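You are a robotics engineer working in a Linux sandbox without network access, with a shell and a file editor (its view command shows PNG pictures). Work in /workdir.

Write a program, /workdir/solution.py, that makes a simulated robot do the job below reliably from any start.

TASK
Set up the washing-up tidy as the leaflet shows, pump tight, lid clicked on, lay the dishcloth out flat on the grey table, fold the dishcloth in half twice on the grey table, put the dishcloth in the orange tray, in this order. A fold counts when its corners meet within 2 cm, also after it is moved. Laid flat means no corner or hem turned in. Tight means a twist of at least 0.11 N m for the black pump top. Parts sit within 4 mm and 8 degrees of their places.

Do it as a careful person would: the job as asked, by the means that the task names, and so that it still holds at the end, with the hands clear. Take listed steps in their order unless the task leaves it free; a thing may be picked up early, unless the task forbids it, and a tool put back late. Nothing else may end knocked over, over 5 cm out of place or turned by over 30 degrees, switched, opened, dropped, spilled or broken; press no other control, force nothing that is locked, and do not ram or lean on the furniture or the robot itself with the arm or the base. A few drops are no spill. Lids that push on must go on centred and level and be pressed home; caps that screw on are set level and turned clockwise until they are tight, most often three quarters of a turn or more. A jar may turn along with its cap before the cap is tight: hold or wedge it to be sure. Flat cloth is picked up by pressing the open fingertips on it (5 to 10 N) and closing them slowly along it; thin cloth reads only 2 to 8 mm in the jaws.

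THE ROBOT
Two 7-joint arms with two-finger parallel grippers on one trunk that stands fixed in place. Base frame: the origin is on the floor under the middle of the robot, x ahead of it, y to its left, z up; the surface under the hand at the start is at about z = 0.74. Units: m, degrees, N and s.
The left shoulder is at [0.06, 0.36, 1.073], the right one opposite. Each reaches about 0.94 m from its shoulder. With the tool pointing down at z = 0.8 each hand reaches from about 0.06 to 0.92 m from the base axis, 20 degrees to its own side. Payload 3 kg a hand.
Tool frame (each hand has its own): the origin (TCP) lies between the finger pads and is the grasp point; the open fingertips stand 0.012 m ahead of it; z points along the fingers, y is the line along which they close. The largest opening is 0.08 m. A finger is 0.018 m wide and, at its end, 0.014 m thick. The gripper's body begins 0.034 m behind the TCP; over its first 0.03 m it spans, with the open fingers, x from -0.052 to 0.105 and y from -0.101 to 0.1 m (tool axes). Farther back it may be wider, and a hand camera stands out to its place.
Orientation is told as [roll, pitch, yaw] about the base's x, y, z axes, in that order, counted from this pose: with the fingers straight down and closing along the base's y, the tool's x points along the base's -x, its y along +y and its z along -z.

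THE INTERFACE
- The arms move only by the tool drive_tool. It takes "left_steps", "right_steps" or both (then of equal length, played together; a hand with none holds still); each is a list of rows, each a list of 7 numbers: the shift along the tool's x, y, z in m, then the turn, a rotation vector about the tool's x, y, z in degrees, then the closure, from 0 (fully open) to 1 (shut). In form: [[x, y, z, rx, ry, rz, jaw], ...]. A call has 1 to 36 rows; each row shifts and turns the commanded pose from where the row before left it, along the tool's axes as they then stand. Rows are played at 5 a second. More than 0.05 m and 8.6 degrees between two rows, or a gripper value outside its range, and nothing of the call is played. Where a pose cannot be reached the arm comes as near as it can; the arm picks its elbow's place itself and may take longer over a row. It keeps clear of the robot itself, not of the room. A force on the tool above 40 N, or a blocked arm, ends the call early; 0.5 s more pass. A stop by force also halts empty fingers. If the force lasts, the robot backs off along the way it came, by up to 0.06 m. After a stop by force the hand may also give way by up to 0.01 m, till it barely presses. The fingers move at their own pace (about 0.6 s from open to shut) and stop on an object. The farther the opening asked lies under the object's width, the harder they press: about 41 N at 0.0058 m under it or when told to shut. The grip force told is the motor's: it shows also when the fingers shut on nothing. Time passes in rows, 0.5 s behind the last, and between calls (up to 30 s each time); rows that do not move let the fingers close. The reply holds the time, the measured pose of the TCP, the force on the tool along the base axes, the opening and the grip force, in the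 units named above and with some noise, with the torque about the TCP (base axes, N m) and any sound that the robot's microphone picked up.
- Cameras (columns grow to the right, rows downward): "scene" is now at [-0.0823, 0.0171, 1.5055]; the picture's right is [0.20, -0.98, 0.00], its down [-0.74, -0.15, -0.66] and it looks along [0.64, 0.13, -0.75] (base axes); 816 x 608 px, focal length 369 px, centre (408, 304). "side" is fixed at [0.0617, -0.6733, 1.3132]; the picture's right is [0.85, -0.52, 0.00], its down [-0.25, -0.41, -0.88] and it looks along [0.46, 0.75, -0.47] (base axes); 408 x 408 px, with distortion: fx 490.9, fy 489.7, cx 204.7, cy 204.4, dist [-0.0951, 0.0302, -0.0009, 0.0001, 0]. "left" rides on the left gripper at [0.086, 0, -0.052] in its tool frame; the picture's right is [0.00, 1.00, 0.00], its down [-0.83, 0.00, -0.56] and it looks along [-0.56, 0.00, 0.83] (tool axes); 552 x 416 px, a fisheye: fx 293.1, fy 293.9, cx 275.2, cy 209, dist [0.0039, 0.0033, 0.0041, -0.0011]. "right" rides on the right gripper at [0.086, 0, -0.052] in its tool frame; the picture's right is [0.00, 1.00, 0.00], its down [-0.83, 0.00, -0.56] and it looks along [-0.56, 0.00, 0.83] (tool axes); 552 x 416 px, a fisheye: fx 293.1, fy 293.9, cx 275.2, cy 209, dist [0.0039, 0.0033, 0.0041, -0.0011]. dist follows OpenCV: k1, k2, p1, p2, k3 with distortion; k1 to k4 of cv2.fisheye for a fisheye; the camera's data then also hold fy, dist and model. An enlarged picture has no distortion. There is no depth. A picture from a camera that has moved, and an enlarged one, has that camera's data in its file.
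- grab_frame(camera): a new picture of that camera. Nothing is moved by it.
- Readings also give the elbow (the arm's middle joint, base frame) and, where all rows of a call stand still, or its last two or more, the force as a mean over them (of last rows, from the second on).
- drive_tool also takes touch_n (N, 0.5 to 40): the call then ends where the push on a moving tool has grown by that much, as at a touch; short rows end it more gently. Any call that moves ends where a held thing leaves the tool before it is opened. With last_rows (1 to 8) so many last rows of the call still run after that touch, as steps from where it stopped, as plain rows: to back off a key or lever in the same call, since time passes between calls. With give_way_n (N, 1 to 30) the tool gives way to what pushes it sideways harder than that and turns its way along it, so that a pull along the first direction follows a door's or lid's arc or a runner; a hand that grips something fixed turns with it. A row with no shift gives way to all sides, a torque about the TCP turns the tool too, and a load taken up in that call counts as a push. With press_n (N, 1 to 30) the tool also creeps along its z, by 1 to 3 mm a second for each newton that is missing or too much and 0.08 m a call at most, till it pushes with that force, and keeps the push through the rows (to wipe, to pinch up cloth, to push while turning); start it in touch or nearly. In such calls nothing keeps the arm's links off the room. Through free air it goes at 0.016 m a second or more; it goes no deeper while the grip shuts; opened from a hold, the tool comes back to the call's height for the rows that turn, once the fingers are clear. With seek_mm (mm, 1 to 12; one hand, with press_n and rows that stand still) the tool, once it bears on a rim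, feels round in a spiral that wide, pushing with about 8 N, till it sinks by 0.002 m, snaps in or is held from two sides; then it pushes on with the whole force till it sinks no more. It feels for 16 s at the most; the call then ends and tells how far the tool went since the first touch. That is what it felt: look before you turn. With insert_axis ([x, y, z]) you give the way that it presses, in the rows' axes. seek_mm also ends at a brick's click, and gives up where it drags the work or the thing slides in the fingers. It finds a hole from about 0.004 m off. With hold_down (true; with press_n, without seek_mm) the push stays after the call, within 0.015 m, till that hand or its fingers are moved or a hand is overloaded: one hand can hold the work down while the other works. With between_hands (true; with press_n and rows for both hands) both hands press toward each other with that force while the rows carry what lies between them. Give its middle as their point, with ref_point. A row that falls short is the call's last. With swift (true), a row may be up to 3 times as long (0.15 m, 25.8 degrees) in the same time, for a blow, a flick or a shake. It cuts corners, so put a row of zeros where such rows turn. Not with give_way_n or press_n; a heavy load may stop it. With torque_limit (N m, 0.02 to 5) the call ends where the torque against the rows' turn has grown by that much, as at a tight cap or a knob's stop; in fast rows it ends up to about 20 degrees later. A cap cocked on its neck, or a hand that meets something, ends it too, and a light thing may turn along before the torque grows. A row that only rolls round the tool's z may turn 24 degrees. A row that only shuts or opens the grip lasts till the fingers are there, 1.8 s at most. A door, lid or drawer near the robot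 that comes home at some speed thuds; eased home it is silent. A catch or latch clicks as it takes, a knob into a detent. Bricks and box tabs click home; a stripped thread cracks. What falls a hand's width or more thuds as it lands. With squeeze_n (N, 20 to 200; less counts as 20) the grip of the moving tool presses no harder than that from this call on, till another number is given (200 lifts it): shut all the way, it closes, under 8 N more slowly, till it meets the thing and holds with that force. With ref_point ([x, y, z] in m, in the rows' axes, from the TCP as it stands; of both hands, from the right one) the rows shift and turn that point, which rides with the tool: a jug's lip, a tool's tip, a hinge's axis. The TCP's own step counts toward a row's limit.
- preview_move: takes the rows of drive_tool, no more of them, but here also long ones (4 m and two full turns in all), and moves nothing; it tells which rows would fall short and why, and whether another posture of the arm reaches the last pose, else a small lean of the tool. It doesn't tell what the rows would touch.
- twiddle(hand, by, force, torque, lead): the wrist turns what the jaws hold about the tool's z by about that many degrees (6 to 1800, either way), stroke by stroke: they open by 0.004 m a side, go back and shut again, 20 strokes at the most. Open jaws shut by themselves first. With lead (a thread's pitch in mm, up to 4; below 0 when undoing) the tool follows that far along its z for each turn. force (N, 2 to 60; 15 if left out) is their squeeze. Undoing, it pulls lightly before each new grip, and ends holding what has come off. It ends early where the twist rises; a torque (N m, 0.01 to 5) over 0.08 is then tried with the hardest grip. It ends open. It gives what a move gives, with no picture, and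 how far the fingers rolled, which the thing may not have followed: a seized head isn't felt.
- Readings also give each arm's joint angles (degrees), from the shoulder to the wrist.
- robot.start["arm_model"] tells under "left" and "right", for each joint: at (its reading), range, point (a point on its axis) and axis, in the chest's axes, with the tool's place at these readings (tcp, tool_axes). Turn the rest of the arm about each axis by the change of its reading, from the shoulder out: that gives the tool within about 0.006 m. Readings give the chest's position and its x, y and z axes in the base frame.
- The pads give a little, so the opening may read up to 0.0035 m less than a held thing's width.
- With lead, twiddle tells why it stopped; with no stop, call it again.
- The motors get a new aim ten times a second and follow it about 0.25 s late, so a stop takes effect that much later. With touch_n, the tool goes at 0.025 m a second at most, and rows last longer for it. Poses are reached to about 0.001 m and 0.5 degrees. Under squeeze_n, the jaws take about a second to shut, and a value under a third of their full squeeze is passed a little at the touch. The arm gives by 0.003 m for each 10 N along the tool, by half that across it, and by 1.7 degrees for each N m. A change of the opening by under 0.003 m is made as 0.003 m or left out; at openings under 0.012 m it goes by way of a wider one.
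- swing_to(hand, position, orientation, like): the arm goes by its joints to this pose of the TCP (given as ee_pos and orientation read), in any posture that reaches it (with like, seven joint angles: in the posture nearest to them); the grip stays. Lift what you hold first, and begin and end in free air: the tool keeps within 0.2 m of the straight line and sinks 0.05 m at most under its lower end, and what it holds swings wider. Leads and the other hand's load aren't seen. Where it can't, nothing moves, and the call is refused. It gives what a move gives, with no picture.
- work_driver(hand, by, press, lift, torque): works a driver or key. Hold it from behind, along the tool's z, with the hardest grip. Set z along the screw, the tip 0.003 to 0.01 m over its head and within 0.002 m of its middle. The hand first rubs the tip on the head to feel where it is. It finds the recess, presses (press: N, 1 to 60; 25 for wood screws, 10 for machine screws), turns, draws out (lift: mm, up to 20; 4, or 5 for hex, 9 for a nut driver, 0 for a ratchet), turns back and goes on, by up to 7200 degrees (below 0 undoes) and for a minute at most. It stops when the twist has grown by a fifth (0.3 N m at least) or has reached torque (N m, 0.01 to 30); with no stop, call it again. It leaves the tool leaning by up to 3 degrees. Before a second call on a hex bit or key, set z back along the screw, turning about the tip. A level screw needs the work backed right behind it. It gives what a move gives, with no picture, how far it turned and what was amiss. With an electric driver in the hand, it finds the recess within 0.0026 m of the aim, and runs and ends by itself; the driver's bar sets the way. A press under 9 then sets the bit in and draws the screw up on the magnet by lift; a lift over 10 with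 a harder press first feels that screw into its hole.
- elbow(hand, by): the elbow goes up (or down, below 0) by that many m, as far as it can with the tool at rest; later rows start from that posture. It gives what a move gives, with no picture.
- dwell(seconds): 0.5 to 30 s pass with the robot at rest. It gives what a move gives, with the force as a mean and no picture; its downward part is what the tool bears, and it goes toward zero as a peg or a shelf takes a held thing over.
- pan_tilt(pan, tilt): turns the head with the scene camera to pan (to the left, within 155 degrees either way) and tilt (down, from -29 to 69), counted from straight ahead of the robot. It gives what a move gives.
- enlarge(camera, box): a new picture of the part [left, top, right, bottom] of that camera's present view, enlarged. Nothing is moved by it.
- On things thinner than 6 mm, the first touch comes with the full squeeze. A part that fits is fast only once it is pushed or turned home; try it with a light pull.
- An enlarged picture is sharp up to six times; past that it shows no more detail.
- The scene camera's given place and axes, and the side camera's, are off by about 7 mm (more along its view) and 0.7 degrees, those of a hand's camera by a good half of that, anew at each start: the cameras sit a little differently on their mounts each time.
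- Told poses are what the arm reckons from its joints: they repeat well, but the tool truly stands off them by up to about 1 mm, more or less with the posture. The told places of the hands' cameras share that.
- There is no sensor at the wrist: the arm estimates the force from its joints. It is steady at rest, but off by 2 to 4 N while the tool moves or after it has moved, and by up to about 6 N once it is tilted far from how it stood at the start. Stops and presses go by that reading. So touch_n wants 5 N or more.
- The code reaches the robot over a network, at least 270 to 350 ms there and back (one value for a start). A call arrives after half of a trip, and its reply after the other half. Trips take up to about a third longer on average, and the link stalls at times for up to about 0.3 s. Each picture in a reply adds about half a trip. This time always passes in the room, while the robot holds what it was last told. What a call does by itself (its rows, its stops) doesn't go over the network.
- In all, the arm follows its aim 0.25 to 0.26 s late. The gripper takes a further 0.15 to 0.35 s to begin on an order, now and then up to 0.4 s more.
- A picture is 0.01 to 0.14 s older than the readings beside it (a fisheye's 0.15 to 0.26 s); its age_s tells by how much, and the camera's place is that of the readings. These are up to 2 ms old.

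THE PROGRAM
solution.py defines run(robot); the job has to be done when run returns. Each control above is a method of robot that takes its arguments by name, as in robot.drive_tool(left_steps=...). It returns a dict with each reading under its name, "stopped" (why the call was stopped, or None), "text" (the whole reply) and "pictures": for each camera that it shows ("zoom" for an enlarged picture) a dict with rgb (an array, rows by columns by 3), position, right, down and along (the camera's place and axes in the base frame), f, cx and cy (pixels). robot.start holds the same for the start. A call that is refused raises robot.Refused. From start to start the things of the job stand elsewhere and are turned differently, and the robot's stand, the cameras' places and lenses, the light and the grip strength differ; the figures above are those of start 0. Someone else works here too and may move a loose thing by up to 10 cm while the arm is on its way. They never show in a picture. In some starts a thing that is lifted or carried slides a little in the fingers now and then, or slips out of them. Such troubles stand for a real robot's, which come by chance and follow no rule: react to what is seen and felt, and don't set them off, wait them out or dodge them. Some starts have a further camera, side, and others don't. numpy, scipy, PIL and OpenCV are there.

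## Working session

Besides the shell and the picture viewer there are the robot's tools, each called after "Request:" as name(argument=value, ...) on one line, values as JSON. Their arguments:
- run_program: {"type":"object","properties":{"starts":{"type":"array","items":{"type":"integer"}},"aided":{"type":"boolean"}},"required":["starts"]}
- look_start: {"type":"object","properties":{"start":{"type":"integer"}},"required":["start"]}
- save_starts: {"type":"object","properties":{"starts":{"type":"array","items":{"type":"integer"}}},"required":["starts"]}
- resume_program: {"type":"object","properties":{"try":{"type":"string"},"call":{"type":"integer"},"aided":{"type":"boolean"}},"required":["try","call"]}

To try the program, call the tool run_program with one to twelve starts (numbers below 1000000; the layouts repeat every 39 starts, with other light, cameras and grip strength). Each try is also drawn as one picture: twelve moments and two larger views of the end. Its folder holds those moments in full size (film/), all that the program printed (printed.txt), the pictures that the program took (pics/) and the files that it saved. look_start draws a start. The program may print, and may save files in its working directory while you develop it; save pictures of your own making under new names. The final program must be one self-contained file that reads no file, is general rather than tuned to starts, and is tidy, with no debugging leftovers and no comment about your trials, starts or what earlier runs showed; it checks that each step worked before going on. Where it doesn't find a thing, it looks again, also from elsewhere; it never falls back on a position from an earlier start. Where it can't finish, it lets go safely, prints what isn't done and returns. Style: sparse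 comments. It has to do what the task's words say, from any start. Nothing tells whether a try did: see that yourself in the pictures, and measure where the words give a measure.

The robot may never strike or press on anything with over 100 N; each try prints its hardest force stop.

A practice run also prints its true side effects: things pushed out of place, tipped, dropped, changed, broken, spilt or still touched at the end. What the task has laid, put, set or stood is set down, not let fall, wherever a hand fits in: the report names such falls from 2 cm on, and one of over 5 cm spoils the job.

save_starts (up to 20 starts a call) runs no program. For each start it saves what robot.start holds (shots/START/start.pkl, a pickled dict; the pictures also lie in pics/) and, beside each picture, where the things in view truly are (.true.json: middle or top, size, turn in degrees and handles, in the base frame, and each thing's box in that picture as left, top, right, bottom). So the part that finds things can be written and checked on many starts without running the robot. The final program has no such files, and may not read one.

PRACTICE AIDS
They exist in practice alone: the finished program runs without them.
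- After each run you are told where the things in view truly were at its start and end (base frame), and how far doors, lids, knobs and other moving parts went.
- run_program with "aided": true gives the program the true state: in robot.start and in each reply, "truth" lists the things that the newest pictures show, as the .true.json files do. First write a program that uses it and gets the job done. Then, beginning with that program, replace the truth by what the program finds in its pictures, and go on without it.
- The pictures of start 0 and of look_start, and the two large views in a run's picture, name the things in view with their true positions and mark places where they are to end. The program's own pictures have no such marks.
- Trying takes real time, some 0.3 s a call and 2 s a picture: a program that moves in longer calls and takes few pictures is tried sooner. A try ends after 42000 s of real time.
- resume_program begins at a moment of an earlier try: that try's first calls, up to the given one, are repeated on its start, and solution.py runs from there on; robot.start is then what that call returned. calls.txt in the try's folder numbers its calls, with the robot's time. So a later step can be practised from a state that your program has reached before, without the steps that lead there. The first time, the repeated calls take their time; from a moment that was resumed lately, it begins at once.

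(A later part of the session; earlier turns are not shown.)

```bash
cd /workdir; cat src/a_core.py
```

```text
"""Sets up the washing-up tidy, lays the dishcloth flat, folds it twice and puts it in the tray."""
from collections import namedtuple

import cv2
import numpy as np
from scipy import ndimage
from scipy.optimize import least_squares
from scipy.spatial.transform import Rotation

TABLE = 0.74
UP = np.array([0.0, 0.0, 1.0])
OPEN = 0.08
GIVE = 0.00045  # m per N that the arm yields downward


class Trouble(Exception):
    """A step did not work out."""


# ---------------------------------------------------------------- geometry

def vec(*parts):
    return np.hstack(parts).astype(float)


def norm(v):
    return np.linalg.norm(v, axis=-1)


def unit(v):
    return v / np.maximum(norm(v), 1e-12)[..., None]


def wrap(angle, period=360.0):
    return (angle + period / 2) % period - period / 2


def heading(angle):
    a = np.radians(angle)
    return np.stack([np.cos(a), np.sin(a), np.zeros_like(a)], -1)


def bearing(v):
    return np.degrees(np.arctan2(v[..., 1], v[..., 0]))


def at_height(p, z):
    return vec(p[:2], z)


def spin(rotvec):
    return Rotation.from_rotvec(rotvec, degrees=True).as_matrix()


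def spin_of(matrix):
    return Rotation.from_matrix(matrix).as_rotvec(degrees=True)


def tool_axes(yaw, pitch=0.0, roll=0.0):
    return Rotation.from_euler('xyz', [roll, pitch, yaw], degrees=True).as_matrix() * [-1, 1, -1]


def apply(matrix, v):
    return (matrix @ v[..., None])[..., 0]


def spins(rotvecs):
    return spin(rotvecs.reshape(-1, 3)).reshape(rotvecs.shape + (3,))


def lattice(*ranges):
    return np.stack(np.meshgrid(*ranges, indexing='ij'), -1).reshape(-1, len(ranges))


def balls(points, radius=0.0):
    points = np.atleast_2d(points)
    return np.c_[points, np.full(len(points), radius)]


# ---------------------------------------------------------------- obstacles

def box(centre, size, axes=np.eye(3)):
    def distance(points):
        d = np.abs((points - centre) @ axes) - np.asarray(size) / 2
        return norm(np.maximum(d, 0)) + np.minimum(d.max(-1), 0)
    return distance


def cylinder(foot, axis, radius, low, high):
    def distance(points):
        d = points - foot
        along = d @ axis
        across = np.sqrt(np.maximum((d * d).sum(-1) - along ** 2, 0)) - radius
        beyond = np.maximum(low - along, along - high)
        return np.hypot(np.maximum(across, 0), np.maximum(beyond, 0)) + np.minimum(np.maximum(across, beyond), 0)
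    return distance


def half_space(point, normal):
    return lambda points: (points - point) @ normal


def cluster(spheres):
    def distance(points):
        squares = (points ** 2).sum(-1)[..., None] - 2 * points @ spheres[:, :3].T + (spheres[:, :3] ** 2).sum(-1)
        return (np.sqrt(np.maximum(squares, 0)) - spheres[:, 3]).min(-1)
    return distance


def clearance(solids, spheres):
    """Least distance of each set of spheres (..., n, 4) from the solids."""
    least = np.full(spheres.shape[:-2], 1.0)
    for solid in solids:
        least = np.minimum(least, (solid(spheres[..., :3]) - spheres[..., 3]).min(-1))
    return least


def separation(first, second):
    """Least distance between two sets of spheres (..., n, 4)."""
    a, b = first[..., :3], second[..., :3]
    squares = (a ** 2).sum(-1)[..., :, None] - 2 * a @ np.swapaxes(b, -1, -2) + (b ** 2).sum(-1)[..., None, :]
    return (np.sqrt(np.maximum(squares, 0)) - first[..., :, None, 3] - second[..., None, :, 3]).min((-1, -2))


def carried(spheres, pos, axes):
    centres = spheres[:, :3] @ np.swapaxes(axes, -1, -2) + pos[..., None, :]
    return np.concatenate([centres, np.broadcast_to(spheres[:, 3:], centres.shape[:-1] + (1,))], -1)


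def finger_spheres(gap):
    outline = [(0, 0.012), (0.014, 0.012), (0, -0.002), (0.016, -0.002), (0.021, -0.014), (0.027, -0.027)]
    return balls([(x, side * (gap / 2 + y), z) for side in (-1, 1) for x in (-0.009, 0, 0.009) for y, z in outline])


PALM = np.vstack([
    balls(lattice([-0.012, 0.012], np.linspace(-0.093, 0.093, 15), [-0.043]), 0.009),
    balls(lattice([0], np.linspace(-0.082, 0.082, 7), [-0.062, -0.09]), 0.022),
    balls(lattice([-0.043], [-0.008, 0.008], [-0.051, -0.073]), 0.01),
    balls([(0.094, 0, -0.062)], 0.021),
    balls(np.linspace((0.03, 0, -0.09), (0.075, 0, -0.07), 5), 0.009),
    balls(lattice([0], [0], [-0.125, -0.155, -0.2]), 0.046),
    balls(lattice([0], [-0.075, 0.075], [-0.13]), 0.026)])
HULL = np.vstack([PALM[PALM[:, 3] > 0.02], balls(lattice([0], [-0.035, 0, 0.035], [-0.012]), 0.025), balls((-0.038, 0, -0.062), 0.019)])


# ---------------------------------------------------------------- kinematics

class Chain:
    """Kinematics of one arm, for many postures at once (angles in degrees)."""

    def __init__(self, model, chest, chest_axes, side):
        frame = np.array(chest_axes, float).T
        self.at = np.array(model['at'], float)
        self.low, self.high = np.array(model['range'], float).T
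        self.points = np.array(model['point']) @ frame.T + chest
        self.axes = unit(np.array(model['axis']) @ frame.T)
        self.tcp = frame @ model['tcp'] + chest
        self.tool = Rotation.from_matrix(frame @ np.array(model['tool_axes']).T).as_matrix()
        shoulder, _, upper, elbow, wrist, _, last = self.points
        ahead = self.axes[4] * np.sign(self.axes[4] @ (wrist - elbow))
        inward = -side * self.axes[5]
        self.flesh = {
            2: np.vstack([balls(np.linspace(shoulder, upper, 4)[1:], 0.075), balls(elbow + side * 0.05 * self.axes[3], 0.066)]),
            3: np.vstack([balls(elbow - side * 0.05 * self.axes[3], 0.066), balls(wrist - 0.37 * ahead, 0.07)]),
            4: np.vstack([balls([wrist - d * ahead for d in (0.3, 0.24)], 0.064),
                          balls([wrist - d * ahead + s * inward for d, s in ((0.18, 0.04), (0.12, 0.07), (0.06, 0.08), (0, 0.07))], 0.052)]),
            5: np.vstack([balls(np.linspace(wrist, last - 0.145 * self.tool[:, 2], 3), 0.054), balls(last - 0.045 * self.tool[:, 2], 0.05)])}

    def links(self, q):
        turn, shift, frames = np.eye(3), np.zeros(3), []
        for i in range(7):
            a = np.radians(q[..., i] - self.at[i])[..., None, None]
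            k = np.cross(np.eye(3), self.axes[i])
            step = np.eye(3) + np.sin(a) * k + (1 - np.cos(a)) * (k @ k)
            shift = shift + apply(turn, self.points[i] - step @ self.points[i])
            turn = turn @ step
            frames.append((turn, shift))
        return frames

    def pose(self, q):
        turn, shift = self.links(q)[-1]
        return turn @ self.tcp + shift, turn @ self.tool

    def spheres(self, q):
        frames = self.links(q)
        return np.concatenate([carried(s, frames[i][1], frames[i][0]) for i, s in self.flesh.items()], -2)

    def approach(self, q, pos, axes, rounds, swivel=None):
        """Least joint motion toward the pose; with swivel, the elbow goes that far out of the arm's upright plane."""
        for _ in range(rounds):
            frames = self.links(q)
            points = np.stack([turn @ p + shift for (turn, shift), p in zip(frames, self.points)], -2)
            hinges = np.stack([turn @ a for (turn, _), a in zip(frames, self.axes)], -2)
            turn, shift = frames[-1]
            now = turn @ self.tcp + shift
            twist = 0.5 * np.cross(turn @ self.tool, axes, axis=-2).sum(-1)
            error = np.concatenate([pos - now, 0.3 * twist], -1)
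            slope = np.concatenate([np.cross(hinges, now[..., None, :] - points), 0.3 * hinges], -1)
            if swivel is not None:
                across = unit(np.cross(UP, points[..., 4, :] - self.points[0]))
                out = ((points[..., 3, :] - self.points[0]) * across).sum(-1)
                lever = (np.cross(hinges, points[..., 3:4, :] - points) * across[..., None, :]).sum(-1) * (np.arange(7) < 3)
                error = np.concatenate([error, 0.3 * (swivel - out)[..., None]], -1)
                slope = np.concatenate([slope, 0.3 * lever[..., None]], -1)
            damped = np.swapaxes(slope, -1, -2) @ slope + 2e-5 * np.eye(error.shape[-1])
            step = np.degrees(slope @ np.linalg.solve(damped, error[..., None]))[..., 0]
            q = q + step / np.maximum(np.abs(step).max(-1, keepdims=True) / 25, 1)
        return q

    def solve(self, pos, axes, swivel):
        wrist = pos - 0.207 * axes[..., 2] - self.points[0]
        q = np.zeros(pos.shape[:-1] + (7,)) + [0, 0, 0, 120, 0, 60, 0]
        q[..., 0] = bearing(wrist) * self.axes[0, 2]
        q[..., 1] = np.interp(norm(wrist[..., :2]), [0.3, 0.55, 0.8], [-35, 5, 65])
        q[..., 3] = np.interp(norm(wrist), [0.3, 0.55, 0.8], [165, 125, 45])
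        for _ in range(2):
            turn, _ = self.links(q)[-1]
            now = turn @ self.tool
            rest = np.swapaxes(now, -1, -2) @ axes
            roll = np.degrees(np.arctan2(rest[..., 1, 0] - rest[..., 0, 1], rest[..., 0, 0] + rest[..., 1, 1]))
            q[..., 6] += roll * np.sign(self.axes[6] @ self.tool[:, 2])
            q = self.approach(q, pos, axes, 9, swivel)
        middle = (self.low + self.high) / 2
        return self.approach(middle + wrap(q - middle), pos, axes, 3)

    def follow(self, q, positions, axes):
        """Postures along a path (first index), and for each step whether the arm gets there in comfort."""
        path = []
        for p, a in zip(positions, axes):
            q = self.approach(q, p, a, 3)
            path.append(q)
        path = np.array(path)
        p, a = self.pose(path)
        reached = (norm(p - positions) < 0.001) & (np.abs(a - axes).max((-1, -2)) < 0.01)
        return path, reached & (self.leeway(path) > 3) & (path[..., 3] > 30)

    def leeway(self, q):
        return np.minimum(q - self.low, self.high - q).min(-1)


# ---------------------------------------------------------------- the robot

Pose = namedtuple('Pose', 'pos axes')
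Station = namedtuple('Station', 'cost pos axes above q room tag')


class Hand:
    def __init__(self, body, name, side):
        start = body.robot.start
        self.body, self.name, self.side = body, name, side
        self.chain = Chain(start['arm_model'][name], np.array(start['chest position']), start['chest axes'], side)
        self.load = np.zeros((0, 4))
        self.read(start)
        self.aim = Pose(self.pos, self.axes)
        self.jaw = 1.0 if start[name + '_grasp_force'] > 5 else float(np.clip(1 - self.gap / OPEN, 0, 1))

    def read(self, reply):
        if self.name + '_ee_pos' in reply:
            self.pos, angles, self.force, self.torque, self.q = (
                np.array(reply[f'{self.name}_{key}'], float) for key in ('ee_pos', 'orientation', 'ft_force', 'ft_torque', 'joint angles'))
            self.axes = tool_axes(*angles[::-1])
            self.gap = reply[self.name + '_finger_gap']

    @property
    def other(self):
        return self.body.right if self.side > 0 else self.body.left

    def spheres(self, q, load=None):
        load = self.load if load is None else load
        own = np.vstack([PALM, finger_spheres(self.gap), load])
        return np.concatenate([self.chain.spheres(q), carried(own, *self.chain.pose(q))], -2)

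    def hull(self, q):
        return np.concatenate([self.chain.spheres(q), carried(HULL, *self.chain.pose(q))], -2)

    def bulk(self):
        return cluster(self.hull(self.q))

    def stations(self, options, solids, gap, rise, margin=0.003, load=None, near=(), alone=False, keep=40):
        """Ranks tool poses (pos, axes, cost, tag) that can be reached straight down from `rise` above.

        The solids in `near` only have to clear the palm and the arm.
        """
        pos, axes, cost = (np.array([o[i] for o in options], float) for i in range(3))
        fingers = finger_spheres(gap) if load is None else np.vstack([finger_spheres(gap), load])
        solids, near, mate = list(solids), list(near), [] if alone else [self.other.bulk()]
        room = clearance(solids + near, carried(PALM, pos, axes))
        for share in (0, 0.15, 0.4, 1):
            ok = room > margin
            lifted = pos[ok] + share * rise * UP
            room[ok] = np.minimum(room[ok], clearance(solids, carried(fingers, lifted, axes[ok])))
            if share:
                room[ok] = np.minimum(room[ok], clearance(solids + near, carried(PALM, lifted, axes[ok])))
        wrist = norm(pos - 0.207 * axes[..., 2] - self.chain.points[0])
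        usable = np.flatnonzero((room > margin) & (wrist < 0.81))
        order = usable[np.argsort((cost + crowding(room))[usable])]
        found = []
        for first in range(0, len(order), keep):
            swivels = -self.side * np.array([0, 0.07, 0.15, -0.07])
            index = np.repeat(order[first:first + keep], len(swivels))
            swivel = np.tile(swivels, len(index) // len(swivels))
            heights = np.linspace(0, rise, 2 + int(rise / 0.03))[:, None, None] * UP
            q = self.chain.solve(pos[index], axes[index], swivel)
            path, fine = self.chain.follow(q, pos[index] + heights, np.broadcast_to(axes[index], (len(heights),) + axes[index].shape))
            arm_room = clearance(solids + near + mate, self.chain.spheres(path)).min(0)
            hand_room = clearance(mate, carried(PALM, pos[index] + heights, axes[index])).min(0)
            strain = (np.maximum(15 - self.chain.leeway(path).min(0), 0) / 10 + np.maximum(12 - np.abs(path[..., 5]).min(0), 0) / 6
                      + np.maximum(45 - path[..., 3].min(0), 0) / 15 + np.abs(path[-1] - self.q).max(-1) / 300 + (q[:, 2] / 90) ** 2)
            total = cost[index] + crowding(room[index]) + crowding(np.minimum(arm_room, hand_room) / 2) + strain
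            for k in np.flatnonzero(fine.all(0) & (arm_room > margin + 0.003) & (hand_room > 0.01)):
                i = index[k]
                found.append(Station(total[k], pos[i], axes[i], pos[i] + rise * UP, path[-1, k], room[i], options[i][3]))
            if len(found) > 5:
                break
        return sorted(found, key=lambda s: s.cost)

    def swing_room(self, start, end, solids, level):
        """Clearance of a move by the joints, or -1 if it strays or tips what is held."""
        q = np.linspace(start, end, 3 + int(np.abs(end - start).max() / 4))
        pos, axes = self.chain.pose(q)
        line = np.linspace(pos[0], pos[-1], 20)
        stray = norm(pos[:, None] - line).min(1).max() > 0.17 or pos[:, 2].min() < min(pos[0, 2], pos[-1, 2]) - 0.04
        if stray or (level and (axes[:, 2] @ axes[0, 2]).min() < np.cos(np.radians(level))):
            return -1
        room = clearance(solids, self.spheres(q))
        needed = np.minimum(np.minimum(room[0] + 0.002 * np.arange(len(q)), room[-1] + 0.002 * np.arange(len(q))[::-1]) - 0.003, 0.025)
        return (room - needed).min()

    def route(self, goal, solids, level=None):
        solids = list(solids) + [self.other.bulk()]
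        if self.swing_room(self.q, goal, solids, level) > 0:
            return [goal]
        (start_pos, start_axes), (end_pos, end_axes) = self.chain.pose(self.q), self.chain.pose(goal)
        random = np.random.default_rng(0)
        for attempt in range(60):
            count = 1 + attempt % 3
            shares = (np.arange(count) + random.uniform(0.2, 0.8, count) if attempt > 2 else np.arange(count) + 0.5) / count
            q = self.q + shares[:, None] * (goal - self.q)
            pos = start_pos + shares[:, None] * (end_pos - start_pos)
            pos = pos + [0, -0.03 * self.side, 0.03] + random.uniform(-1, 1, (count, 3)) * min(0.004 * attempt, 0.12) + 0.002 * attempt * UP
            axes = self.chain.pose(q)[1]
            if level:
                lean = np.cross(apply(axes, start_axes[2]), UP)
                axes = spin(np.degrees(np.arcsin(np.clip(norm(lean), 0, 1)))[:, None] * unit(lean)) @ axes
            q = self.chain.approach(q, pos, axes, 8)
            stops = [self.q, *q, goal]
            if self.chain.leeway(q).min() > 3 and all(self.swing_room(a, b, solids, level) > 0 for a, b in zip(stops, stops[1:])):
                return stops[1:]
        return None

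    def swing(self, stations, solids, level=None):
        """Goes above the first of the stations to which there is a free way."""
        for station in stations[:8]:
            route = self.route(station.q, solids, level)
            if route is None:
                continue
            try:
                for q in route:
                    pos, axes = (station.above, station.axes) if q is route[-1] else self.chain.pose(q)
                    angles = Rotation.from_matrix(axes * [-1, 1, -1]).as_euler('xyz', degrees=True)
                    reply = self.body.call('swing_to', hand=self.name, position=pos.tolist(), orientation=angles.tolist(), like=q.tolist())
                    self.aim = Pose(self.pos, self.axes) if reply['stopped'] else Pose(pos, axes)
                    if reply['stopped']:
                        raise Trouble(f'the {self.name} arm was stopped: {reply["stopped"]}')
                return station
            except self.body.robot.Refused as e:
                log('   REFUSED', e)  #DEV
                continue
        raise Trouble(f'there is no free way for the {self.name} arm')

    def park(self, solids):
        pos = vec(0.4, 0.36 * self.side, 1.1)
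        if norm(self.pos - pos) > 0.03:
            self.swing(self.stations([(pos, tool_axes(yaw), abs(yaw) / 50, None) for yaw in (0, -20, 20)], solids, self.gap, 0.0), solids)

    def rows(self, poses):
        rows = []
        for pos, axes, jaw in poses:
            rows.append([*((pos - self.aim.pos) @ self.aim.axes).tolist(), *spin_of(self.aim.axes.T @ axes).tolist(), float(jaw)])
            self.aim, self.jaw = Pose(pos, axes), float(jaw)
        return rows

    def resync(self, stopped, pressed):
        """Rows count from the commanded pose, which stops and presses shift."""
        if stopped:
            self.aim = Pose(self.pos, self.axes)
        elif pressed:
            self.aim = Pose(self.pos - GIVE * self.force[2] * UP, self.aim.axes)
        elif norm(self.force) < 7 and (norm(self.aim.pos - self.pos) > 0.005 or norm(spin_of(self.aim.axes @ self.axes.T)) > 1.5):
            self.aim = Pose(self.pos, self.axes)

    def path(self, pos=None, axes=None, step=0.03, turn=7.0, count=1, start=None):
        start = start or self.aim
        shift = np.zeros(3) if pos is None else pos - start[0]
        rotvec = np.zeros(3) if axes is None else spin_of(axes @ start[1].T)
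        count = int(max(count, np.ceil(norm(shift) / step), np.ceil(norm(rotvec) / turn)))
        return [(start[0] + s * shift, spin(s * rotvec) @ start[1], self.jaw) for s in np.arange(1, count + 1) / count]

    def move(self, pos=None, axes=None, step=0.03, turn=7.0, count=1, **options):
        return self.body.play({self: self.path(pos, axes, step, turn, count)}, **options)

    def set_gap(self, gap, **options):
        self.jaw = float(np.clip(1 - gap / OPEN, 0, 1))
        return self.move(**options)

    def press(self, force, rows, **options):
        return self.move(count=rows, press_n=force, insert_axis=(-UP @ self.axes).tolist(), **options)


def crowding(room):
    return 3 * np.exp(-np.maximum(room, 0) / 0.007)


class Body:
    def __init__(self, robot):
        self.robot = robot
        self.left, self.right = Hand(self, 'left', 1), Hand(self, 'right', -1)
        self.heard = ''

    def call(self, control, **arguments):
        reply = getattr(self.robot, control)(**arguments)
        self.left.read(reply)
        self.right.read(reply)
        self.heard += str(reply.get('heard') or '')
        trace(self, control, arguments, reply)  #DEV
        return reply

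    def play(self, paths, **options):
        rows = {hand.name + '_steps': hand.rows(poses) for hand, poses in paths.items()}
        for first in range(0, len(next(iter(rows.values()))), 36):
            reply = self.call('drive_tool', **{key: r[first:first + 36] for key, r in rows.items()}, **options)
            if reply['stopped']:
                break
        for hand in paths:
            hand.resync(reply['stopped'], 'press_n' in options)
        return reply
```

```bash
cd /workdir; cat src/b_room.py src/c_view.py dev/told.py dev/r_asm.py dev/devhead.py dev/build.py
```

```text
# ---------------------------------------------------------------- the things

# Round parts as stacked cylinders (radius, from, to) on their own z axis; the pump's spout lies along its x.
ROUND = {
    'bottle': [(0.025, 0, 0.076), (0.02, 0.076, 0.082), (0.013, 0.082, 0.098)],
    'dish': [(0.028, 0, 0.028)],
    'brush': [(0.0235, 0, 0.03), (0.016, 0.03, 0.064)],
    'tin': [(0.022, 0, 0.075)],
    'lid': [(0.0225, 0, 0.017)],
    'pump': [(0.003, 0, 0.05), (0.017, 0.05, 0.0675), (0.01, 0.0675, 0.09)]}
BOXES = {'base': (0.216, 0.08, 0.022), 'block': (0.048, 0.048, 0.056), 'tray': (0.19, 0.24, 0.022)}
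WELLS = {'bottle': (-0.07, 0.026), 'dish': (0.0, 0.029), 'tin': (0.07, 0.023)}
STACKED = {'pump': ('bottle', 0.04), 'brush': ('dish', 0.004), 'lid': ('tin', 0.069)}
# In the leaflet's order: the heights to grip each part at, its width there, and how deep it goes into its seat.
Part = namedtuple('Part', 'grips width sink')
PARTS = {'bottle': Part((0.069, 0.074), 0.05, 0.016), 'pump': Part((0.062,), 0.034, 0.058), 'dish': Part((0.029,), 0.056, 0.016),
         'brush': Part((0.052,), 0.032, 0.024), 'tin': Part((0.052, 0.062), 0.044, 0.016), 'lid': Part((0.0185,), 0.045, 0.006)}
WELL_FLOOR = 0.006
COLLAR = 0.059


def upright(pos, yaw=0.0):
    return Pose(np.array(pos, float), spin(yaw * UP))


def on(pose, local):
    return pose.pos + np.asarray(local, float) @ pose.axes.T


def solids_of(name, pose):
    if name in BOXES:
        return [box(on(pose, UP * BOXES[name][2] / 2), BOXES[name], pose.axes)]
    solids = [cylinder(pose.pos, pose.axes[:, 2], *part) for part in ROUND[name]]
    if name == 'pump':
        solids.append(box(on(pose, (0.02, 0, 0.0833)), (0.028, 0.007, 0.007), pose.axes))
    return solids


def spheres_of(name, pose):
    rims = [(r * np.cos(a), r * np.sin(a), z) for r, *ends in ROUND[name] for z in ends for a in np.arange(8) * np.pi / 4]
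    return balls(on(pose, rims), 0.002)


class Room:
    """What is known of where things are. The table stands square to the robot, between a wall on the left and a counter."""

    def __init__(self):
        self.things, self.fitted, self.offered = {}, [], None
        self.front, self.wall = 0.24, 0.53
        self.cloth = np.zeros((0, 4))

    def solids(self, *without):
        solids = [half_space(TABLE * UP, UP), half_space(vec(0, self.wall, 0), vec(0, -1, 0)),
                  half_space(vec(self.front + 0.71, 0, 0), vec(-1, 0, 0)),
                  box(vec(self.front + 0.4, self.wall - 1.4, 0.5), (0.9, 1.0, 0.86)),
                  box(vec(-0.03, 0, TABLE / 2), (0.36, 1.1, TABLE)), cylinder(vec(-0.15, 0, 0), UP, 0.1, 0, 1.7)]
        if 'base' not in self.things:
            return solids + [box(vec(0.7, 0.1, TABLE), (0.9, 1.2, 0.25)), box(vec(0.9, 0.3, TABLE), (0.4, 0.8, 0.56))]
        # The leaflet leans back from a line behind the base.
        foot = max(self.front + 0.45, on(self.things['base'], lattice([-0.108, 0.108], [-0.04, 0.04], [0]))[:, 0].max())
        solids.append(box(vec(foot + 0.096, self.wall - 0.29, TABLE + 0.1325), (0.012, 0.58, 0.335), spin([0, 36, 0])))
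        if len(self.cloth) and 'cloth' not in without:
            solids.append(cluster(self.cloth))
        return solids + [s for name, pose in self.things.items() if name not in without for s in solids_of(name, pose)]

    def seat(self, name):
        if name in WELLS:
            return on(self.things['base'], (WELLS[name][0], 0, WELL_FLOOR))
        holder, height = STACKED[name]
        return self.things[holder].pos + height * UP

    def move_base(self, pose):
        self.things['base'] = pose
        for name in self.fitted:
            self.things[name] = Pose(self.seat(name), self.things[name].axes)
# ---------------------------------------------------------------- pictures

LENS_AT = vec(0.086, 0, -0.052)
CLEAR_SIGHT = unit(vec(-0.375, 0, 0.927))  # middle of what a hand camera sees past the fingers


class View:
    """A picture and its camera; `mount` corrects the camera's place and turn in the frame `holder`."""

    def __init__(self, picture, holder=np.eye(3), mount=np.zeros(6)):
        self.rgb = np.asarray(picture['rgb'], np.float32)
        self.told = Pose(vec(picture['position']), Rotation.from_matrix(np.c_[picture['right'], picture['down'], picture['along']]).as_matrix())
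        self.focal = vec(picture['f'], picture.get('fy', picture['f']))
        self.centre = vec(picture['cx'], picture['cy'])
        self.fisheye = np.r_[1, picture['dist']][::-1] if picture.get('model') == 'fisheye' else None
        self.holder = holder
        self.correct(mount)

    def correct(self, mount):
        self.pos = self.told.pos + self.holder @ mount[:3]
        self.axes = spin(self.holder @ mount[3:]) @ self.told.axes

    def project(self, points):
        d = (points - self.pos) @ self.axes
        if self.fisheye is None:
            return self.centre + self.focal * d[..., :2] / np.maximum(d[..., 2:], 1e-6)
        off = np.maximum(norm(d[..., :2]), 1e-9)
        angle = np.arctan2(off, d[..., 2])
        return self.centre + self.focal * d[..., :2] * (angle * np.polyval(self.fisheye, angle ** 2) / off)[..., None]

    def rays(self, pixels):
        flat = (pixels - self.centre) / self.focal
        depth = np.ones(flat.shape[:-1])
        if self.fisheye is not None:
            angle = off = np.maximum(norm(flat), 1e-9)
            for _ in range(4):
                angle = off / np.polyval(self.fisheye, angle ** 2)
            depth = off / np.tan(angle)
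        return unit(np.concatenate([flat, depth[..., None]], -1)) @ self.axes.T

    def on_plane(self, pixels, z):
        rays = self.rays(pixels)
        return self.pos + rays * ((z - self.pos[2]) / rays[..., 2])[..., None]

    def sample(self, points, image=None):
        pixels = self.project(points).astype(np.float32)
        return cv2.remap(self.rgb if image is None else image, pixels[..., 0], pixels[..., 1], cv2.INTER_LINEAR)


def disc(radius):
    return cv2.getStructuringElement(cv2.MORPH_ELLIPSE, (2 * radius + 1,) * 2)


def ground_grid(centre, half, step, yaw=0.0):
    """Points of a level square, rows running against its x and columns against its y."""
    line = -np.arange(-half, half + step / 2, step)
    return centre + line[:, None, None] * heading(yaw) + line[None, :, None] * heading(yaw + 90)


def viewpoints(target, distance, leans=(0, 10, 20), yaws=np.arange(-180, 180, 15.0)):
    options = []
    for lean in leans:
        for yaw in yaws:
            axes = tool_axes(yaw, 22 - lean)
            options.append((target - axes @ (distance * CLEAR_SIGHT + LENS_AT), axes, abs(lean - leans[0]) / 10, None))
    return options
NAMES = {'tidy base': 'base', 'brown soap bottle': 'bottle', 'black pump top': 'pump', 'pump block': 'block', 'brush dish': 'dish',
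         'round pot brush': 'brush', 'steel tin': 'tin', 'wooden tin lid': 'lid', 'orange tray': 'tray', 'tidy leaflet': 'leaflet'}


def told(name, pose, fit, guess=None):
    t = {NAMES.get(k): v for k, v in _LOG['truth'].items()}.get('base' if 'well' in name else name)
    s = '   SEEN %s fit %.2f at %s yaw %.0f' % (name, fit, pose.pos.round(4), bearing(pose.axes[:, 0 if pose.axes[2, 2] > 0.7 else 2]))
    if guess is not None: s += ' moved %s' % ((pose.pos - guess.pos)[:2] * 1000).round(1)
    if t:
        c = np.array(t['centre'])
        if 'well' in name: c = c + WELLS[name.split()[0]][0] * heading(t['yaw'])
        p = on(pose, (0.0085, 0, 0.045)) if name == 'pump' else pose.pos
        s += ' err %s true yaw %.0f tilt %.0f foot %.3f' % (((p - c)[:2] * 1000).round(1), t['yaw'], t['tilt'], t['foot_top_z'][0])
    log(s)
def run(robot):
    body, room = Body(robot), Room()
    eyes = Eyes(body, room)
    try:
        eyes.explore()
        Tidy(body, room, eyes).set_up()
        body.left.park(room.solids())
        print('done')
    except Trouble as e:
        log('FAILED', e); print('FAILED', e)
import os, sys, time, pickle
_LOG = {'f': None, 't0': time.time(), 'n': 0, 'truth': {}, 'rec': []}
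def log(*a):
    if _LOG['f'] is None:
        _LOG['f'] = open('log.txt', 'w', buffering=1) if 'runs' in os.getcwd() else sys.stdout
        np.set_printoptions(precision=4, suppress=True, linewidth=220)
    print(*a, file=_LOG['f'])
def start_no():
    return int(os.getcwd().split('start')[-1].split('_')[0])
def trace(body, control, arguments, reply):
    _LOG['n'] += 1
    for t in reply.get('truth', []) or []:
        _LOG['truth'][t['name']] = t
    opts = {k: (np.round(v, 3).tolist() if isinstance(v, (list, float)) else v) for k, v in arguments.items() if not k.endswith('_steps') and k not in ('like', 'position', 'orientation', 'hand', 'insert_axis')}
    hands = [h for h in (body.left, body.right) if h.name + '_steps' in arguments or arguments.get('hand') == h.name]
    n = [len(v) for k, v in arguments.items() if k.endswith('_steps')][:1]
    known = ('stopped', 'text', 't', 'chest position', 'chest axes', 'head pan, tilt', 'pictures', 'truth', 'taken')
    extra = {k: v for k, v in reply.items() if k not in known and not k.startswith(('left', 'right', 'stopped'))}
    s = ' '.join('%s%s o%s F%s T%s g%.4f' % (h.name[0].upper(), h.pos.tolist(), reply[h.name + '_orientation'], h.force.tolist(), np.round(h.torque, 2).tolist(), h.gap) for h in hands if h.name + '_ee_pos' in reply)
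    extra.update({k[-10:]: v for k, v in reply.items() if k.endswith('mean force') and any(k.startswith(h.name) for h in hands) and 'press_n' in arguments})
    log('  #%d t%.1f %s%s %s %s %s %s' % (_LOG['n'], reply.get('t', -1), control[:5], n or '', opts or '', s.replace(', ', ','), 'STOP:' + reply['stopped'].split('; the comm')[0].replace('stopped in ', '').replace('the force on the tool changed by as much as was asked', 'touch') if reply.get('stopped') else '', extra or ''))
    _LOG['rec'].append((control, arguments, {k: v for k, v in reply.items() if k != 'pictures'}))
    if 'runs' in os.getcwd():
        with open('rec.pkl', 'ab') as f: pickle.dump(_LOG['rec'][-1], f)
def resumed(robot):
    """Fills in what a resumed start lacks; tells whether this is a resumed run."""
    if 'arm_model' in robot.start and robot.start.get('t', 0) == 0: return False
    s = pickle.load(open('/workdir/shots/0/start.pkl', 'rb'))
    log('resumed with', [k for k in robot.start if not k.startswith(('left', 'right'))])
    robot.start.setdefault('arm_model', s['arm_model'])
    return True
"""build.py [final] parts...: concatenates src parts into solution.py (or dev/mod.py with 'mod')."""
import sys,re
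args=sys.argv[1:]
final='final' in args; mod='mod' in args
parts=[a for a in args if a not in('final','mod')]
out=[]
for i,p in enumerate(parts):
    s=open('/workdir/'+p).read().strip('\n')
    if final:
        s=re.sub(r'(?ms)^ *#DEV\{.*?#DEV\}\n?','',s)
        s='\n'.join(l for l in s.split('\n') if '#DEV' not in l).replace(' as e:',':')
    out.append(s)
    if i==0 and not final: out.append(open('/workdir/dev/devhead.py').read())
open('/workdir/dev/mod.py' if mod else '/workdir/solution.py','w').write('\n\n\n'.join(out)+'\n')
```

```bash
cd /workdir; cat src/d_parts.py
```

```text
# ---------------------------------------------------------------- seeing the parts

def hoop(radius, z, x=0.0, count=24):
    return radius * heading(np.arange(count) * 360 / count) + (x, 0, z)


def frame(length, width, z, count=40):
    square = hoop(1, 0, count=count)
    return square / np.abs(square).max(-1, keepdims=True) * (length / 2, width / 2, 0) + z * UP


def edge(bright, dark, weight=1.0):
    return [('contrast', bright, weight / 2), ('contrast', dark, -weight / 2)]


def rim(radius, z):
    return edge(hoop(radius, z, count=36), np.vstack([hoop(radius - 0.003, z), hoop(radius + 0.003, z)]), 1.5)


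# How each thing looks: (map, points in the thing's frame, weight).
LOOKS = {
    'base': [('wood', frame(0.206, 0.07, 0.022), 0.5), ('wood', frame(0.236, 0.1, 0.01), -0.3),
             *edge(*(np.vstack([hoop(r + side, 0.022, x) for x, r in WELLS.values()]) for side in (0.0013, -0.0013)))],
    'bottle': [('red', hoop(0.019, 0.076), 0.5), ('dark', hoop(0.006, 0.098), 0.3), *edge(hoop(0.0117, 0.098), hoop(0.009, 0.098))],
    'dish': [('cream', hoop(0.0265, 0.028), 0.3), ('wood', hoop(0.032, 0.028), -0.1), *rim(0.0265, 0.028)],
    'tin': [('cream', hoop(0.012, 0.075), -0.3), ('dark', hoop(0.012, 0.075), 0.2), *rim(0.0205, 0.075)],
    'lid': [('wood', hoop(0.02, 0.017), 0.7), ('wood', hoop(0.028, 0.012), -0.5), ('dark', hoop(0.008, 0.017), -0.5),
            *edge(hoop(0.0212, 0.017), hoop(0.0238, 0.017))],
    'brush': [('wood', np.vstack([hoop(0.02, 0.022), hoop(0.013, 0.053)]), 0.7), ('wood', hoop(0.031, 0.02), -0.5), ('red', hoop(0.013, 0.053), -0.5),
              *edge(hoop(0.0142, 0.052), hoop(0.0172, 0.052), 0.7), *edge(hoop(0.0212, 0.026), hoop(0.0245, 0.026), 0.4)],
    'block': [('wood', frame(0.043, 0.043, 0.056), 0.7), ('wood', frame(0.064, 0.064, 0.04), -0.4), ('dark', hoop(0.0015, 0.056), 0.3),
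              *edge(frame(0.0454, 0.0454, 0.056), frame(0.0506, 0.0506, 0.056))],
    'pump head': [('black', np.vstack([hoop(0.012, 0.054, count=8), hoop(0.012, 0.064, count=8), hoop(0.005, 0.085, count=6)]), 0.6),
                  ('black', lattice([0.016, 0.023, 0.03], [0], [0.0833]), 0.15)],
    'tray': [('wood', frame(0.18, 0.23, 0.022), 1), ('wood', frame(0.21, 0.26, 0.012), -0.5), *edge(frame(0.187, 0.237, 0.022, 80), frame(0.193, 0.243, 0.022, 80), 0.5)]}
LOOKS['pump'] = LOOKS['pump head'] + [('contrast', lattice([0], [0], np.linspace(0.003, 0.035, 8)), 0.25)]
LOOKS.update({name + ' well': edge(hoop(r + 0.0013, 0.022, count=48), hoop(r - 0.0013, 0.022, count=48)) for name, (_, r) in WELLS.items()})
# Cylinders whose outlines show: (foot, axis, radius, length, weight), with a negative weight for a bright one.
SHAPES = {'pump head': [((0, 0, 0.05), UP, 0.017, 0.0175, 0.6), ((0, 0, 0.0785), UP, 0.0095, 0.0115, 0.3), ((0.008, 0, 0.0833), heading(0), 0.0037, 0.026, 0.4)],
          'bottle': [((0, 0, 0), UP, 0.025, 0.075, 0.6)]}
SHAPES['pump'] = SHAPES['pump head'] + [((0, 0, 0), UP, 0.003, 0.045, -0.4)]
YAW_STEPS = {'base': np.arange(0, 360, 4.0), 'block': np.arange(0, 90, 10.0), 'tray': np.arange(0, 180, 5.0)}
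LEAST_FIT = {'base': 0.6, 'bottle': 0.8, 'dish': 0.6, 'tin': 0.55, 'lid': 0.6, 'block': 0.6, 'brush': 0.45, 'pump': 0.65, 'tray': 0.7}


def outline(eye, foot, axis, radius, low, high):
    """Points round a cylinder as it shows from `eye`, for many poses at once."""
    height = ((eye - foot) * axis).sum(-1, keepdims=True)
    near = eye - foot - height * axis
    graze = np.arccos(np.minimum(radius / norm(near), 1))[:, None]
    arc, line = np.linspace(-0.8, 0.8, int(2 + 500 * radius)), np.linspace(low, high, int(3 + 200 * (high - low)))[1:-1]
    ends = [np.where(facing, np.pi + (np.pi - graze) * arc, graze * arc) for facing in (height < low, height > high)]
    angles = np.hstack(ends + [side * graze * np.ones_like(line) for side in (1, -1)])[..., None]
    along = vec(np.full_like(arc, low), np.full_like(arc, high), line, line)[:, None]
    near, axis = unit(near)[:, None], axis[:, None]
    return foot[:, None] + along * axis + radius * (np.cos(angles) * near + np.sin(angles) * np.cross(axis, near))


def shades(rgb):
    return np.log(cv2.GaussianBlur(rgb, (0, 0), 0.7) + 4)


class Sight(View):
    """A picture turned into maps of what its pixels look like; `grey` is the table's shade."""

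    def __init__(self, picture, holder, mount, grey):
        super().__init__(picture, holder, mount)
        shade = shades(self.rgb) - grey
        red, _, blue = np.moveaxis(cv2.GaussianBlur(shade - shade[..., 1:2], (0, 0), 1), -1, 0)
        light, pixels = shade.mean(-1), self.focal[0] / (self.pos[2] - TABLE - 0.02)
        ramp = lambda value, low, high: np.clip((value - low) / (high - low), 0, 1).astype(np.float32)
        smooth = cv2.GaussianBlur(light, (0, 0), 0.0006 * pixels)
        around = np.minimum(cv2.morphologyEx(smooth, cv2.MORPH_CLOSE, np.ones((int(0.075 * pixels),) * 2, np.uint8)), 0)
        self.maps = {'light': light.astype(np.float32), 'wood': ramp(red - blue, 0.15, 0.3), 'red': ramp(red, 0.24, 0.32), 'dark': ramp(-light, 0.4, 0.8),
                     'cream': ramp(red - blue, 0.02, 0.1), 'black': ramp(around - light, 0.3, 0.7) * ramp(np.hypot(red, blue), 0.25, 0.12),
                     'contrast': np.tanh((smooth - cv2.GaussianBlur(light, (0, 0), 0.003 * pixels)) / 0.1).astype(np.float32)}

    def match(self, name, pos, axes):
        """How well the thing would fit at each of these poses."""
        looks = [(kind, points @ np.swapaxes(axes, -1, -2) + pos[:, None], weight) for kind, points, weight in LOOKS[name]]
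        for foot, axis, radius, length, weight in SHAPES.get(name, ()):
            looks += edge(*(outline(self.pos, pos + axes @ foot, axes @ axis, radius + d, -d, length + d) for d in (0.0012, -0.0012)), weight)
        return sum(weight * self.sample(points, self.maps[kind]).mean(-1) for kind, points, weight in looks)


def scan(name, sights, centre, half, turns, taken=(), lift=0.0, slack=0.006):
    """The free pose on a grid that fits best, where each picture may be off by `slack`."""
    step = 0.002
    grid, planes, best = ground_grid(centre, half, step), {}, (-99, None)
    barred = -9.0 * (clearance(taken, balls(grid.reshape(-1, 3) + 0.005 * UP)[:, None]) < 0.008).reshape(grid.shape[:2])
    size = 2 * int(max(norm(points).max() for _, points, _ in LOOKS[name]) / step) + 5
    for axes in turns:
        kernels = {}
        for kind, points, weight in LOOKS[name]:
            for x, y, z in points @ axes.T:
                kernel = kernels.setdefault((kind, round((z + lift) / 0.004) * 0.004), np.zeros((size, size), np.float32))
                kernel[size // 2 - round(x / step), size // 2 - round(y / step)] += weight / len(points)
        total = barred
        for n, sight in enumerate(sights):
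            fit = 0
            for (kind, z), kernel in kernels.items():
                if (n, kind, z) not in planes:
                    planes[n, kind, z] = sight.sample(ground_grid(centre + z * UP, half + size // 2 * step, step), sight.maps[kind])
                fit = fit + cv2.matchTemplate(planes[n, kind, z], kernel, cv2.TM_CCORR)
            total = total + cv2.dilate(fit, disc(round(slack / step))) + 0.05 * fit
        if total.max() > best[0]:
            best = total.max(), Pose(grid[np.unravel_index(total.argmax(), total.shape)] + lift * UP, axes)
    return best[1]


def settle(name, sights, pose, reach, turn=0.0):
    """The pose nearby that fits best, and how well it fits."""
    random, pivot = np.random.default_rng(0), COLLAR * UP * (name == 'pump')
    if name == 'pump' and not lies(pose):
        name = 'pump head'
    spread, count = vec(reach, reach, turn), 500 if turn else 250
    tries = spread * random.uniform(-1, 1, (6 * count, 3))
    for _ in range(9):
        axes = spin(tries[:, 2:] * UP) @ pose.axes
        pos = on(pose, pivot) + tries * (1, 1, 0) - axes @ pivot
        fit = np.mean([sight.match(name, pos, axes) for sight in sights], 0)
        best, spread = tries[np.argsort(-fit)[:10]], spread * 0.6
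        tries = np.vstack([best, np.repeat(best, count // 10, 0) + spread * random.normal(0, 0.25, (count, 3))])
    return Pose(pos[fit.argmax()], axes[fit.argmax()]), fit.max()


def lies(pose):
    return pose.axes[2, 2] < 0.7


def lying(collar, yaw, side, tipped):
    """A pump with its head toward `yaw` and its spout to one side; it rests on its collar or has tipped onto its head."""
    tilt, roll, height = (107.3, 78, 0.0188) if tipped else (90, 66, 0.017)
    axes = spin(yaw * UP) @ spin([0, tilt, 0]) @ spin(side * roll * UP)
    return Pose(at_height(collar, TABLE + height) - COLLAR * axes[:, 2], axes)


def light_steps(sight, start, across, along):
    """Places on a line over the table top, and how the light rises there on most lines beside it."""
    places = start + np.arange(0, 0.3, 0.0005)[:, None] * across
    light = np.median(sight.sample(places[:, None] + np.linspace(0, 1, 60)[:, None] * along, sight.maps['light']), 1)
    return places, ndimage.gaussian_filter1d(light, 2, order=1)


class Eyes:
    """Finds things with the left hand's camera."""

    def __init__(self, body, room):
        self.body, self.room, self.hand = body, room, body.left
        self.mount, self.grey = np.zeros(6), None

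    def look(self, wide=False):
        reply = self.body.call('grab_frame', camera='left') if wide else self.body.call('enlarge', camera='left', box=[110, 0, 440, 295])
        picture = reply['pictures']['left' if wide else 'zoom']
        if self.grey is None:
            view = View(picture)
            self.grey = np.median(view.sample(ground_grid(vec(0.58, 0.22, TABLE), 0.12, 0.005), shades(view.rgb)), (0, 1))
        return Sight(picture, self.hand.axes, self.mount, self.grey)

    def visit(self, target, distance, leans=(0, 10, 20), yaws=np.arange(-180, 180, 15.0)):
        solids = self.room.solids()
        self.hand.other.park(solids)
        self.hand.swing(self.hand.stations(viewpoints(target, distance, leans, yaws), solids, self.hand.gap, 0.0), solids)
        return self.look()

    def explore(self):
        """Finds the table and all that is on it, and how the camera sits on its mount."""
        room = self.room
        first = self.visit(vec(0.48, 0.3, TABLE), 0.5, yaws=(0, -15, 15))
        self.find_edges(first)
        self.survey(calibrate=True)
        first.correct(self.mount)
        self.find_edges(first)
        outline = Outline(self.find_tray(), vec(room.front + 0.27, room.wall - 0.5, TABLE))
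        room.cloth = balls(outline.grid[::25, ::25][outline.mask[::25, ::25] > 0] + 0.008 * UP, 0.02)

    def find_edges(self, sight):
        places, rise = light_steps(sight, vec(0.2, 0.05, TABLE), heading(0), vec(0, 0.45, 0))
        steps = np.flatnonzero((rise > 0.035) & (rise == ndimage.maximum_filter1d(rise, 21)))
        if not len(steps):
            raise Trouble('the front edge of the table is not in view')
        self.room.front = places[steps[-1], 0]
        places, rise = light_steps(sight, vec(self.room.front + 0.02, 0.45, TABLE), heading(90), vec(0.25, 0, 0))
        self.room.wall = places[rise.argmin(), 1] + 0.01
        log('edges %.4f %.4f' % (self.room.front, self.room.wall))  #DEV

    def find_tray(self):
        room = self.room
        centre = room.things['tray'].pos if 'tray' in room.things else vec(room.front + 0.24, room.wall - 0.68, TABLE)
        for yaws in ((-60, -45, -75, -30, -90), (0, -15, 15, 30), (-135, -150, -120)):
            sight = self.visit(centre, 0.5, (0, 10, 20, 30), yaws)
            pose, fit = settle('tray', [sight], scan('tray', [sight], centre, 0.2, spin(YAW_STEPS['tray'][:, None] * UP), slack=0.002), 0.006, 4)
            told('tray', pose, fit)  #DEV
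            if fit > LEAST_FIT['tray']:
                room.things['tray'] = pose
                return sight
        raise Trouble('the tray is not in view')

    def survey(self, calibrate=False):
        """Finds the base and the parts that are not yet in it, from three sides."""
        room, lost = self.room, ['parts']
        centre = vec(room.front + 0.23, room.wall - 0.24, TABLE)
        for yaws in ((0, 80, -150), (-45, 45, -110)):
            sights = []
            for distance, leans, yaw in zip((0.5, 0.46, 0.46), ((0, 10, 20), (15, 5, 25), (10, 0, 20)), yaws):
                try:
                    sights.append(self.visit(centre, distance, leans, yaw + np.array([0, 15, -15, 30, -30])))
                except Trouble:
                    continue
            if len(sights) < 1 + calibrate:
                continue
            lost = self.find_parts(sights, centre)
            if calibrate and not lost:
                self.calibrate(sights)
                self.find_parts(sights)
            if not lost:
                return
        raise Trouble('cannot find the ' + ', '.join(lost))

    def find_parts(self, sights, centre=None):
        """Searches round `centre`, or only refines what is known; gives the names of the things that do not show."""
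        room, lost = self.room, []
        taken = [half_space(vec(room.front, 0, 0), vec(1, 0, 0)), half_space(vec(0, room.wall, 0), vec(0, -1, 0))]
        for name in ('base', 'bottle', 'dish', 'tin', 'lid', 'block', 'brush', 'pump'):
            if name in room.fitted:
                continue
            if centre is None:
                guesses = [room.things[name]]
            elif name == 'pump':
                guesses = self.pump_guesses(sights, centre, taken, room.things['block'])
            else:
                guesses = [scan(name, sights, centre, 0.29, spin(YAW_STEPS.get(name, np.zeros(1))[:, None] * UP), taken)]
            if name == room.offered:
                guesses += [upright(room.seat(name) + high * UP, yaw) for high in (0, 0.003 if name == 'pump' else PARTS[name].sink)
                            for yaw in range(0, 360, 40 if name == 'pump' else 360)]
            found = [settle(name, sights, guess, 0.008, {'base': 4, 'block': 10, 'pump': 20}.get(name, 0)) for guess in guesses]
            room.things[name], fit = max(found, key=lambda f: f[1] + 0.35 * (f[0].pos[2] > TABLE + 0.003 and f[0].axes[2, 2] > 0.7))
            told(name, room.things[name], fit)  #DEV
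            if fit < LEAST_FIT[name] * (0.6 if name == room.offered else 1):
                lost.append(name)
            if name == 'base':
                room.move_base(room.things[name])
            taken += solids_of(name, room.things[name])
        return lost

    @staticmethod
    def pump_guesses(sights, centre, taken, block):
        turns = [lying(centre, yaw, side, False).axes for yaw in range(0, 360, 15) for side in (1, -1)]
        rough = scan('pump', sights, centre, 0.31, turns, taken, 0.017, 0.004)
        return ([lying(on(rough, COLLAR * UP), bearing(rough.axes[:, 2]), side, tipped) for side in (1, -1) for tipped in (False, True)]
                + [upright(block.pos + 0.006 * UP, yaw) for yaw in range(0, 360, 40)])

    def calibrate(self, sights):
        """The mount for which all pictures agree on where the rims are."""
        things = self.room.things
        rims = {**{name + ' well': (upright(on(things['base'], (x, 0, 0))), 0.022) for name, (x, _) in WELLS.items()},
                **{name: (things[name], ROUND[name][-1][-1]) for name in ('bottle', 'dish', 'tin', 'lid')}}
        heights = np.array([TABLE + top for _, top in rims.values()])
        found = [[settle(name, [sight], pose, 0.012) for name, (pose, _) in rims.items()] for sight in sights]
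        pixels = [sight.project(np.array([at_height(pose.pos, z) for (pose, _), z in zip(row, heights)])) for sight, row in zip(sights, found)]
        trust = np.array([[fit > LEAST_FIT.get(name, 0.4) for name, (_, fit) in zip(rims, row)] for row in found])[..., None] + 1e-6

        def misfit(mount):
            for sight in sights:
                sight.correct(mount)
            places = np.array([sight.on_plane(p, heights)[:, :2] for sight, p in zip(sights, pixels)])
            spacing = (norm(places[:, 0] - places[:, 2]) - WELLS['tin'][0] + WELLS['bottle'][0]) * trust[:, 0, 0] * trust[:, 2, 0]
            return vec((trust * (places - (trust * places).sum(0) / trust.sum(0))).ravel() / 0.0004, spacing / 0.0002, mount / usual)

        usual = np.repeat([0.004, 0.4], 3)
        self.mount = least_squares(misfit, np.zeros(6), x_scale=usual, loss='soft_l1').x
        rest = misfit(self.mount)
        log('mount', self.mount * np.repeat([1000, 1], 3), 'rms %.2f' % np.sqrt(np.mean(rest ** 2)), 'trusted', trust.sum().round())  #DEV

    def confirm(self, name, sight, pose, reach=0.012, turn=0.0, share=1.0):
        """The thing's pose, if it is about where it is expected."""
        found, fit = settle(name, [sight], pose, reach, turn)
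        told(name, found, fit, pose)  #DEV
        if fit < share * LEAST_FIT[name] or norm(found.pos - pose.pos) > 2 * reach:
            raise Trouble(f'the {name} is not where it was')
        return found
```

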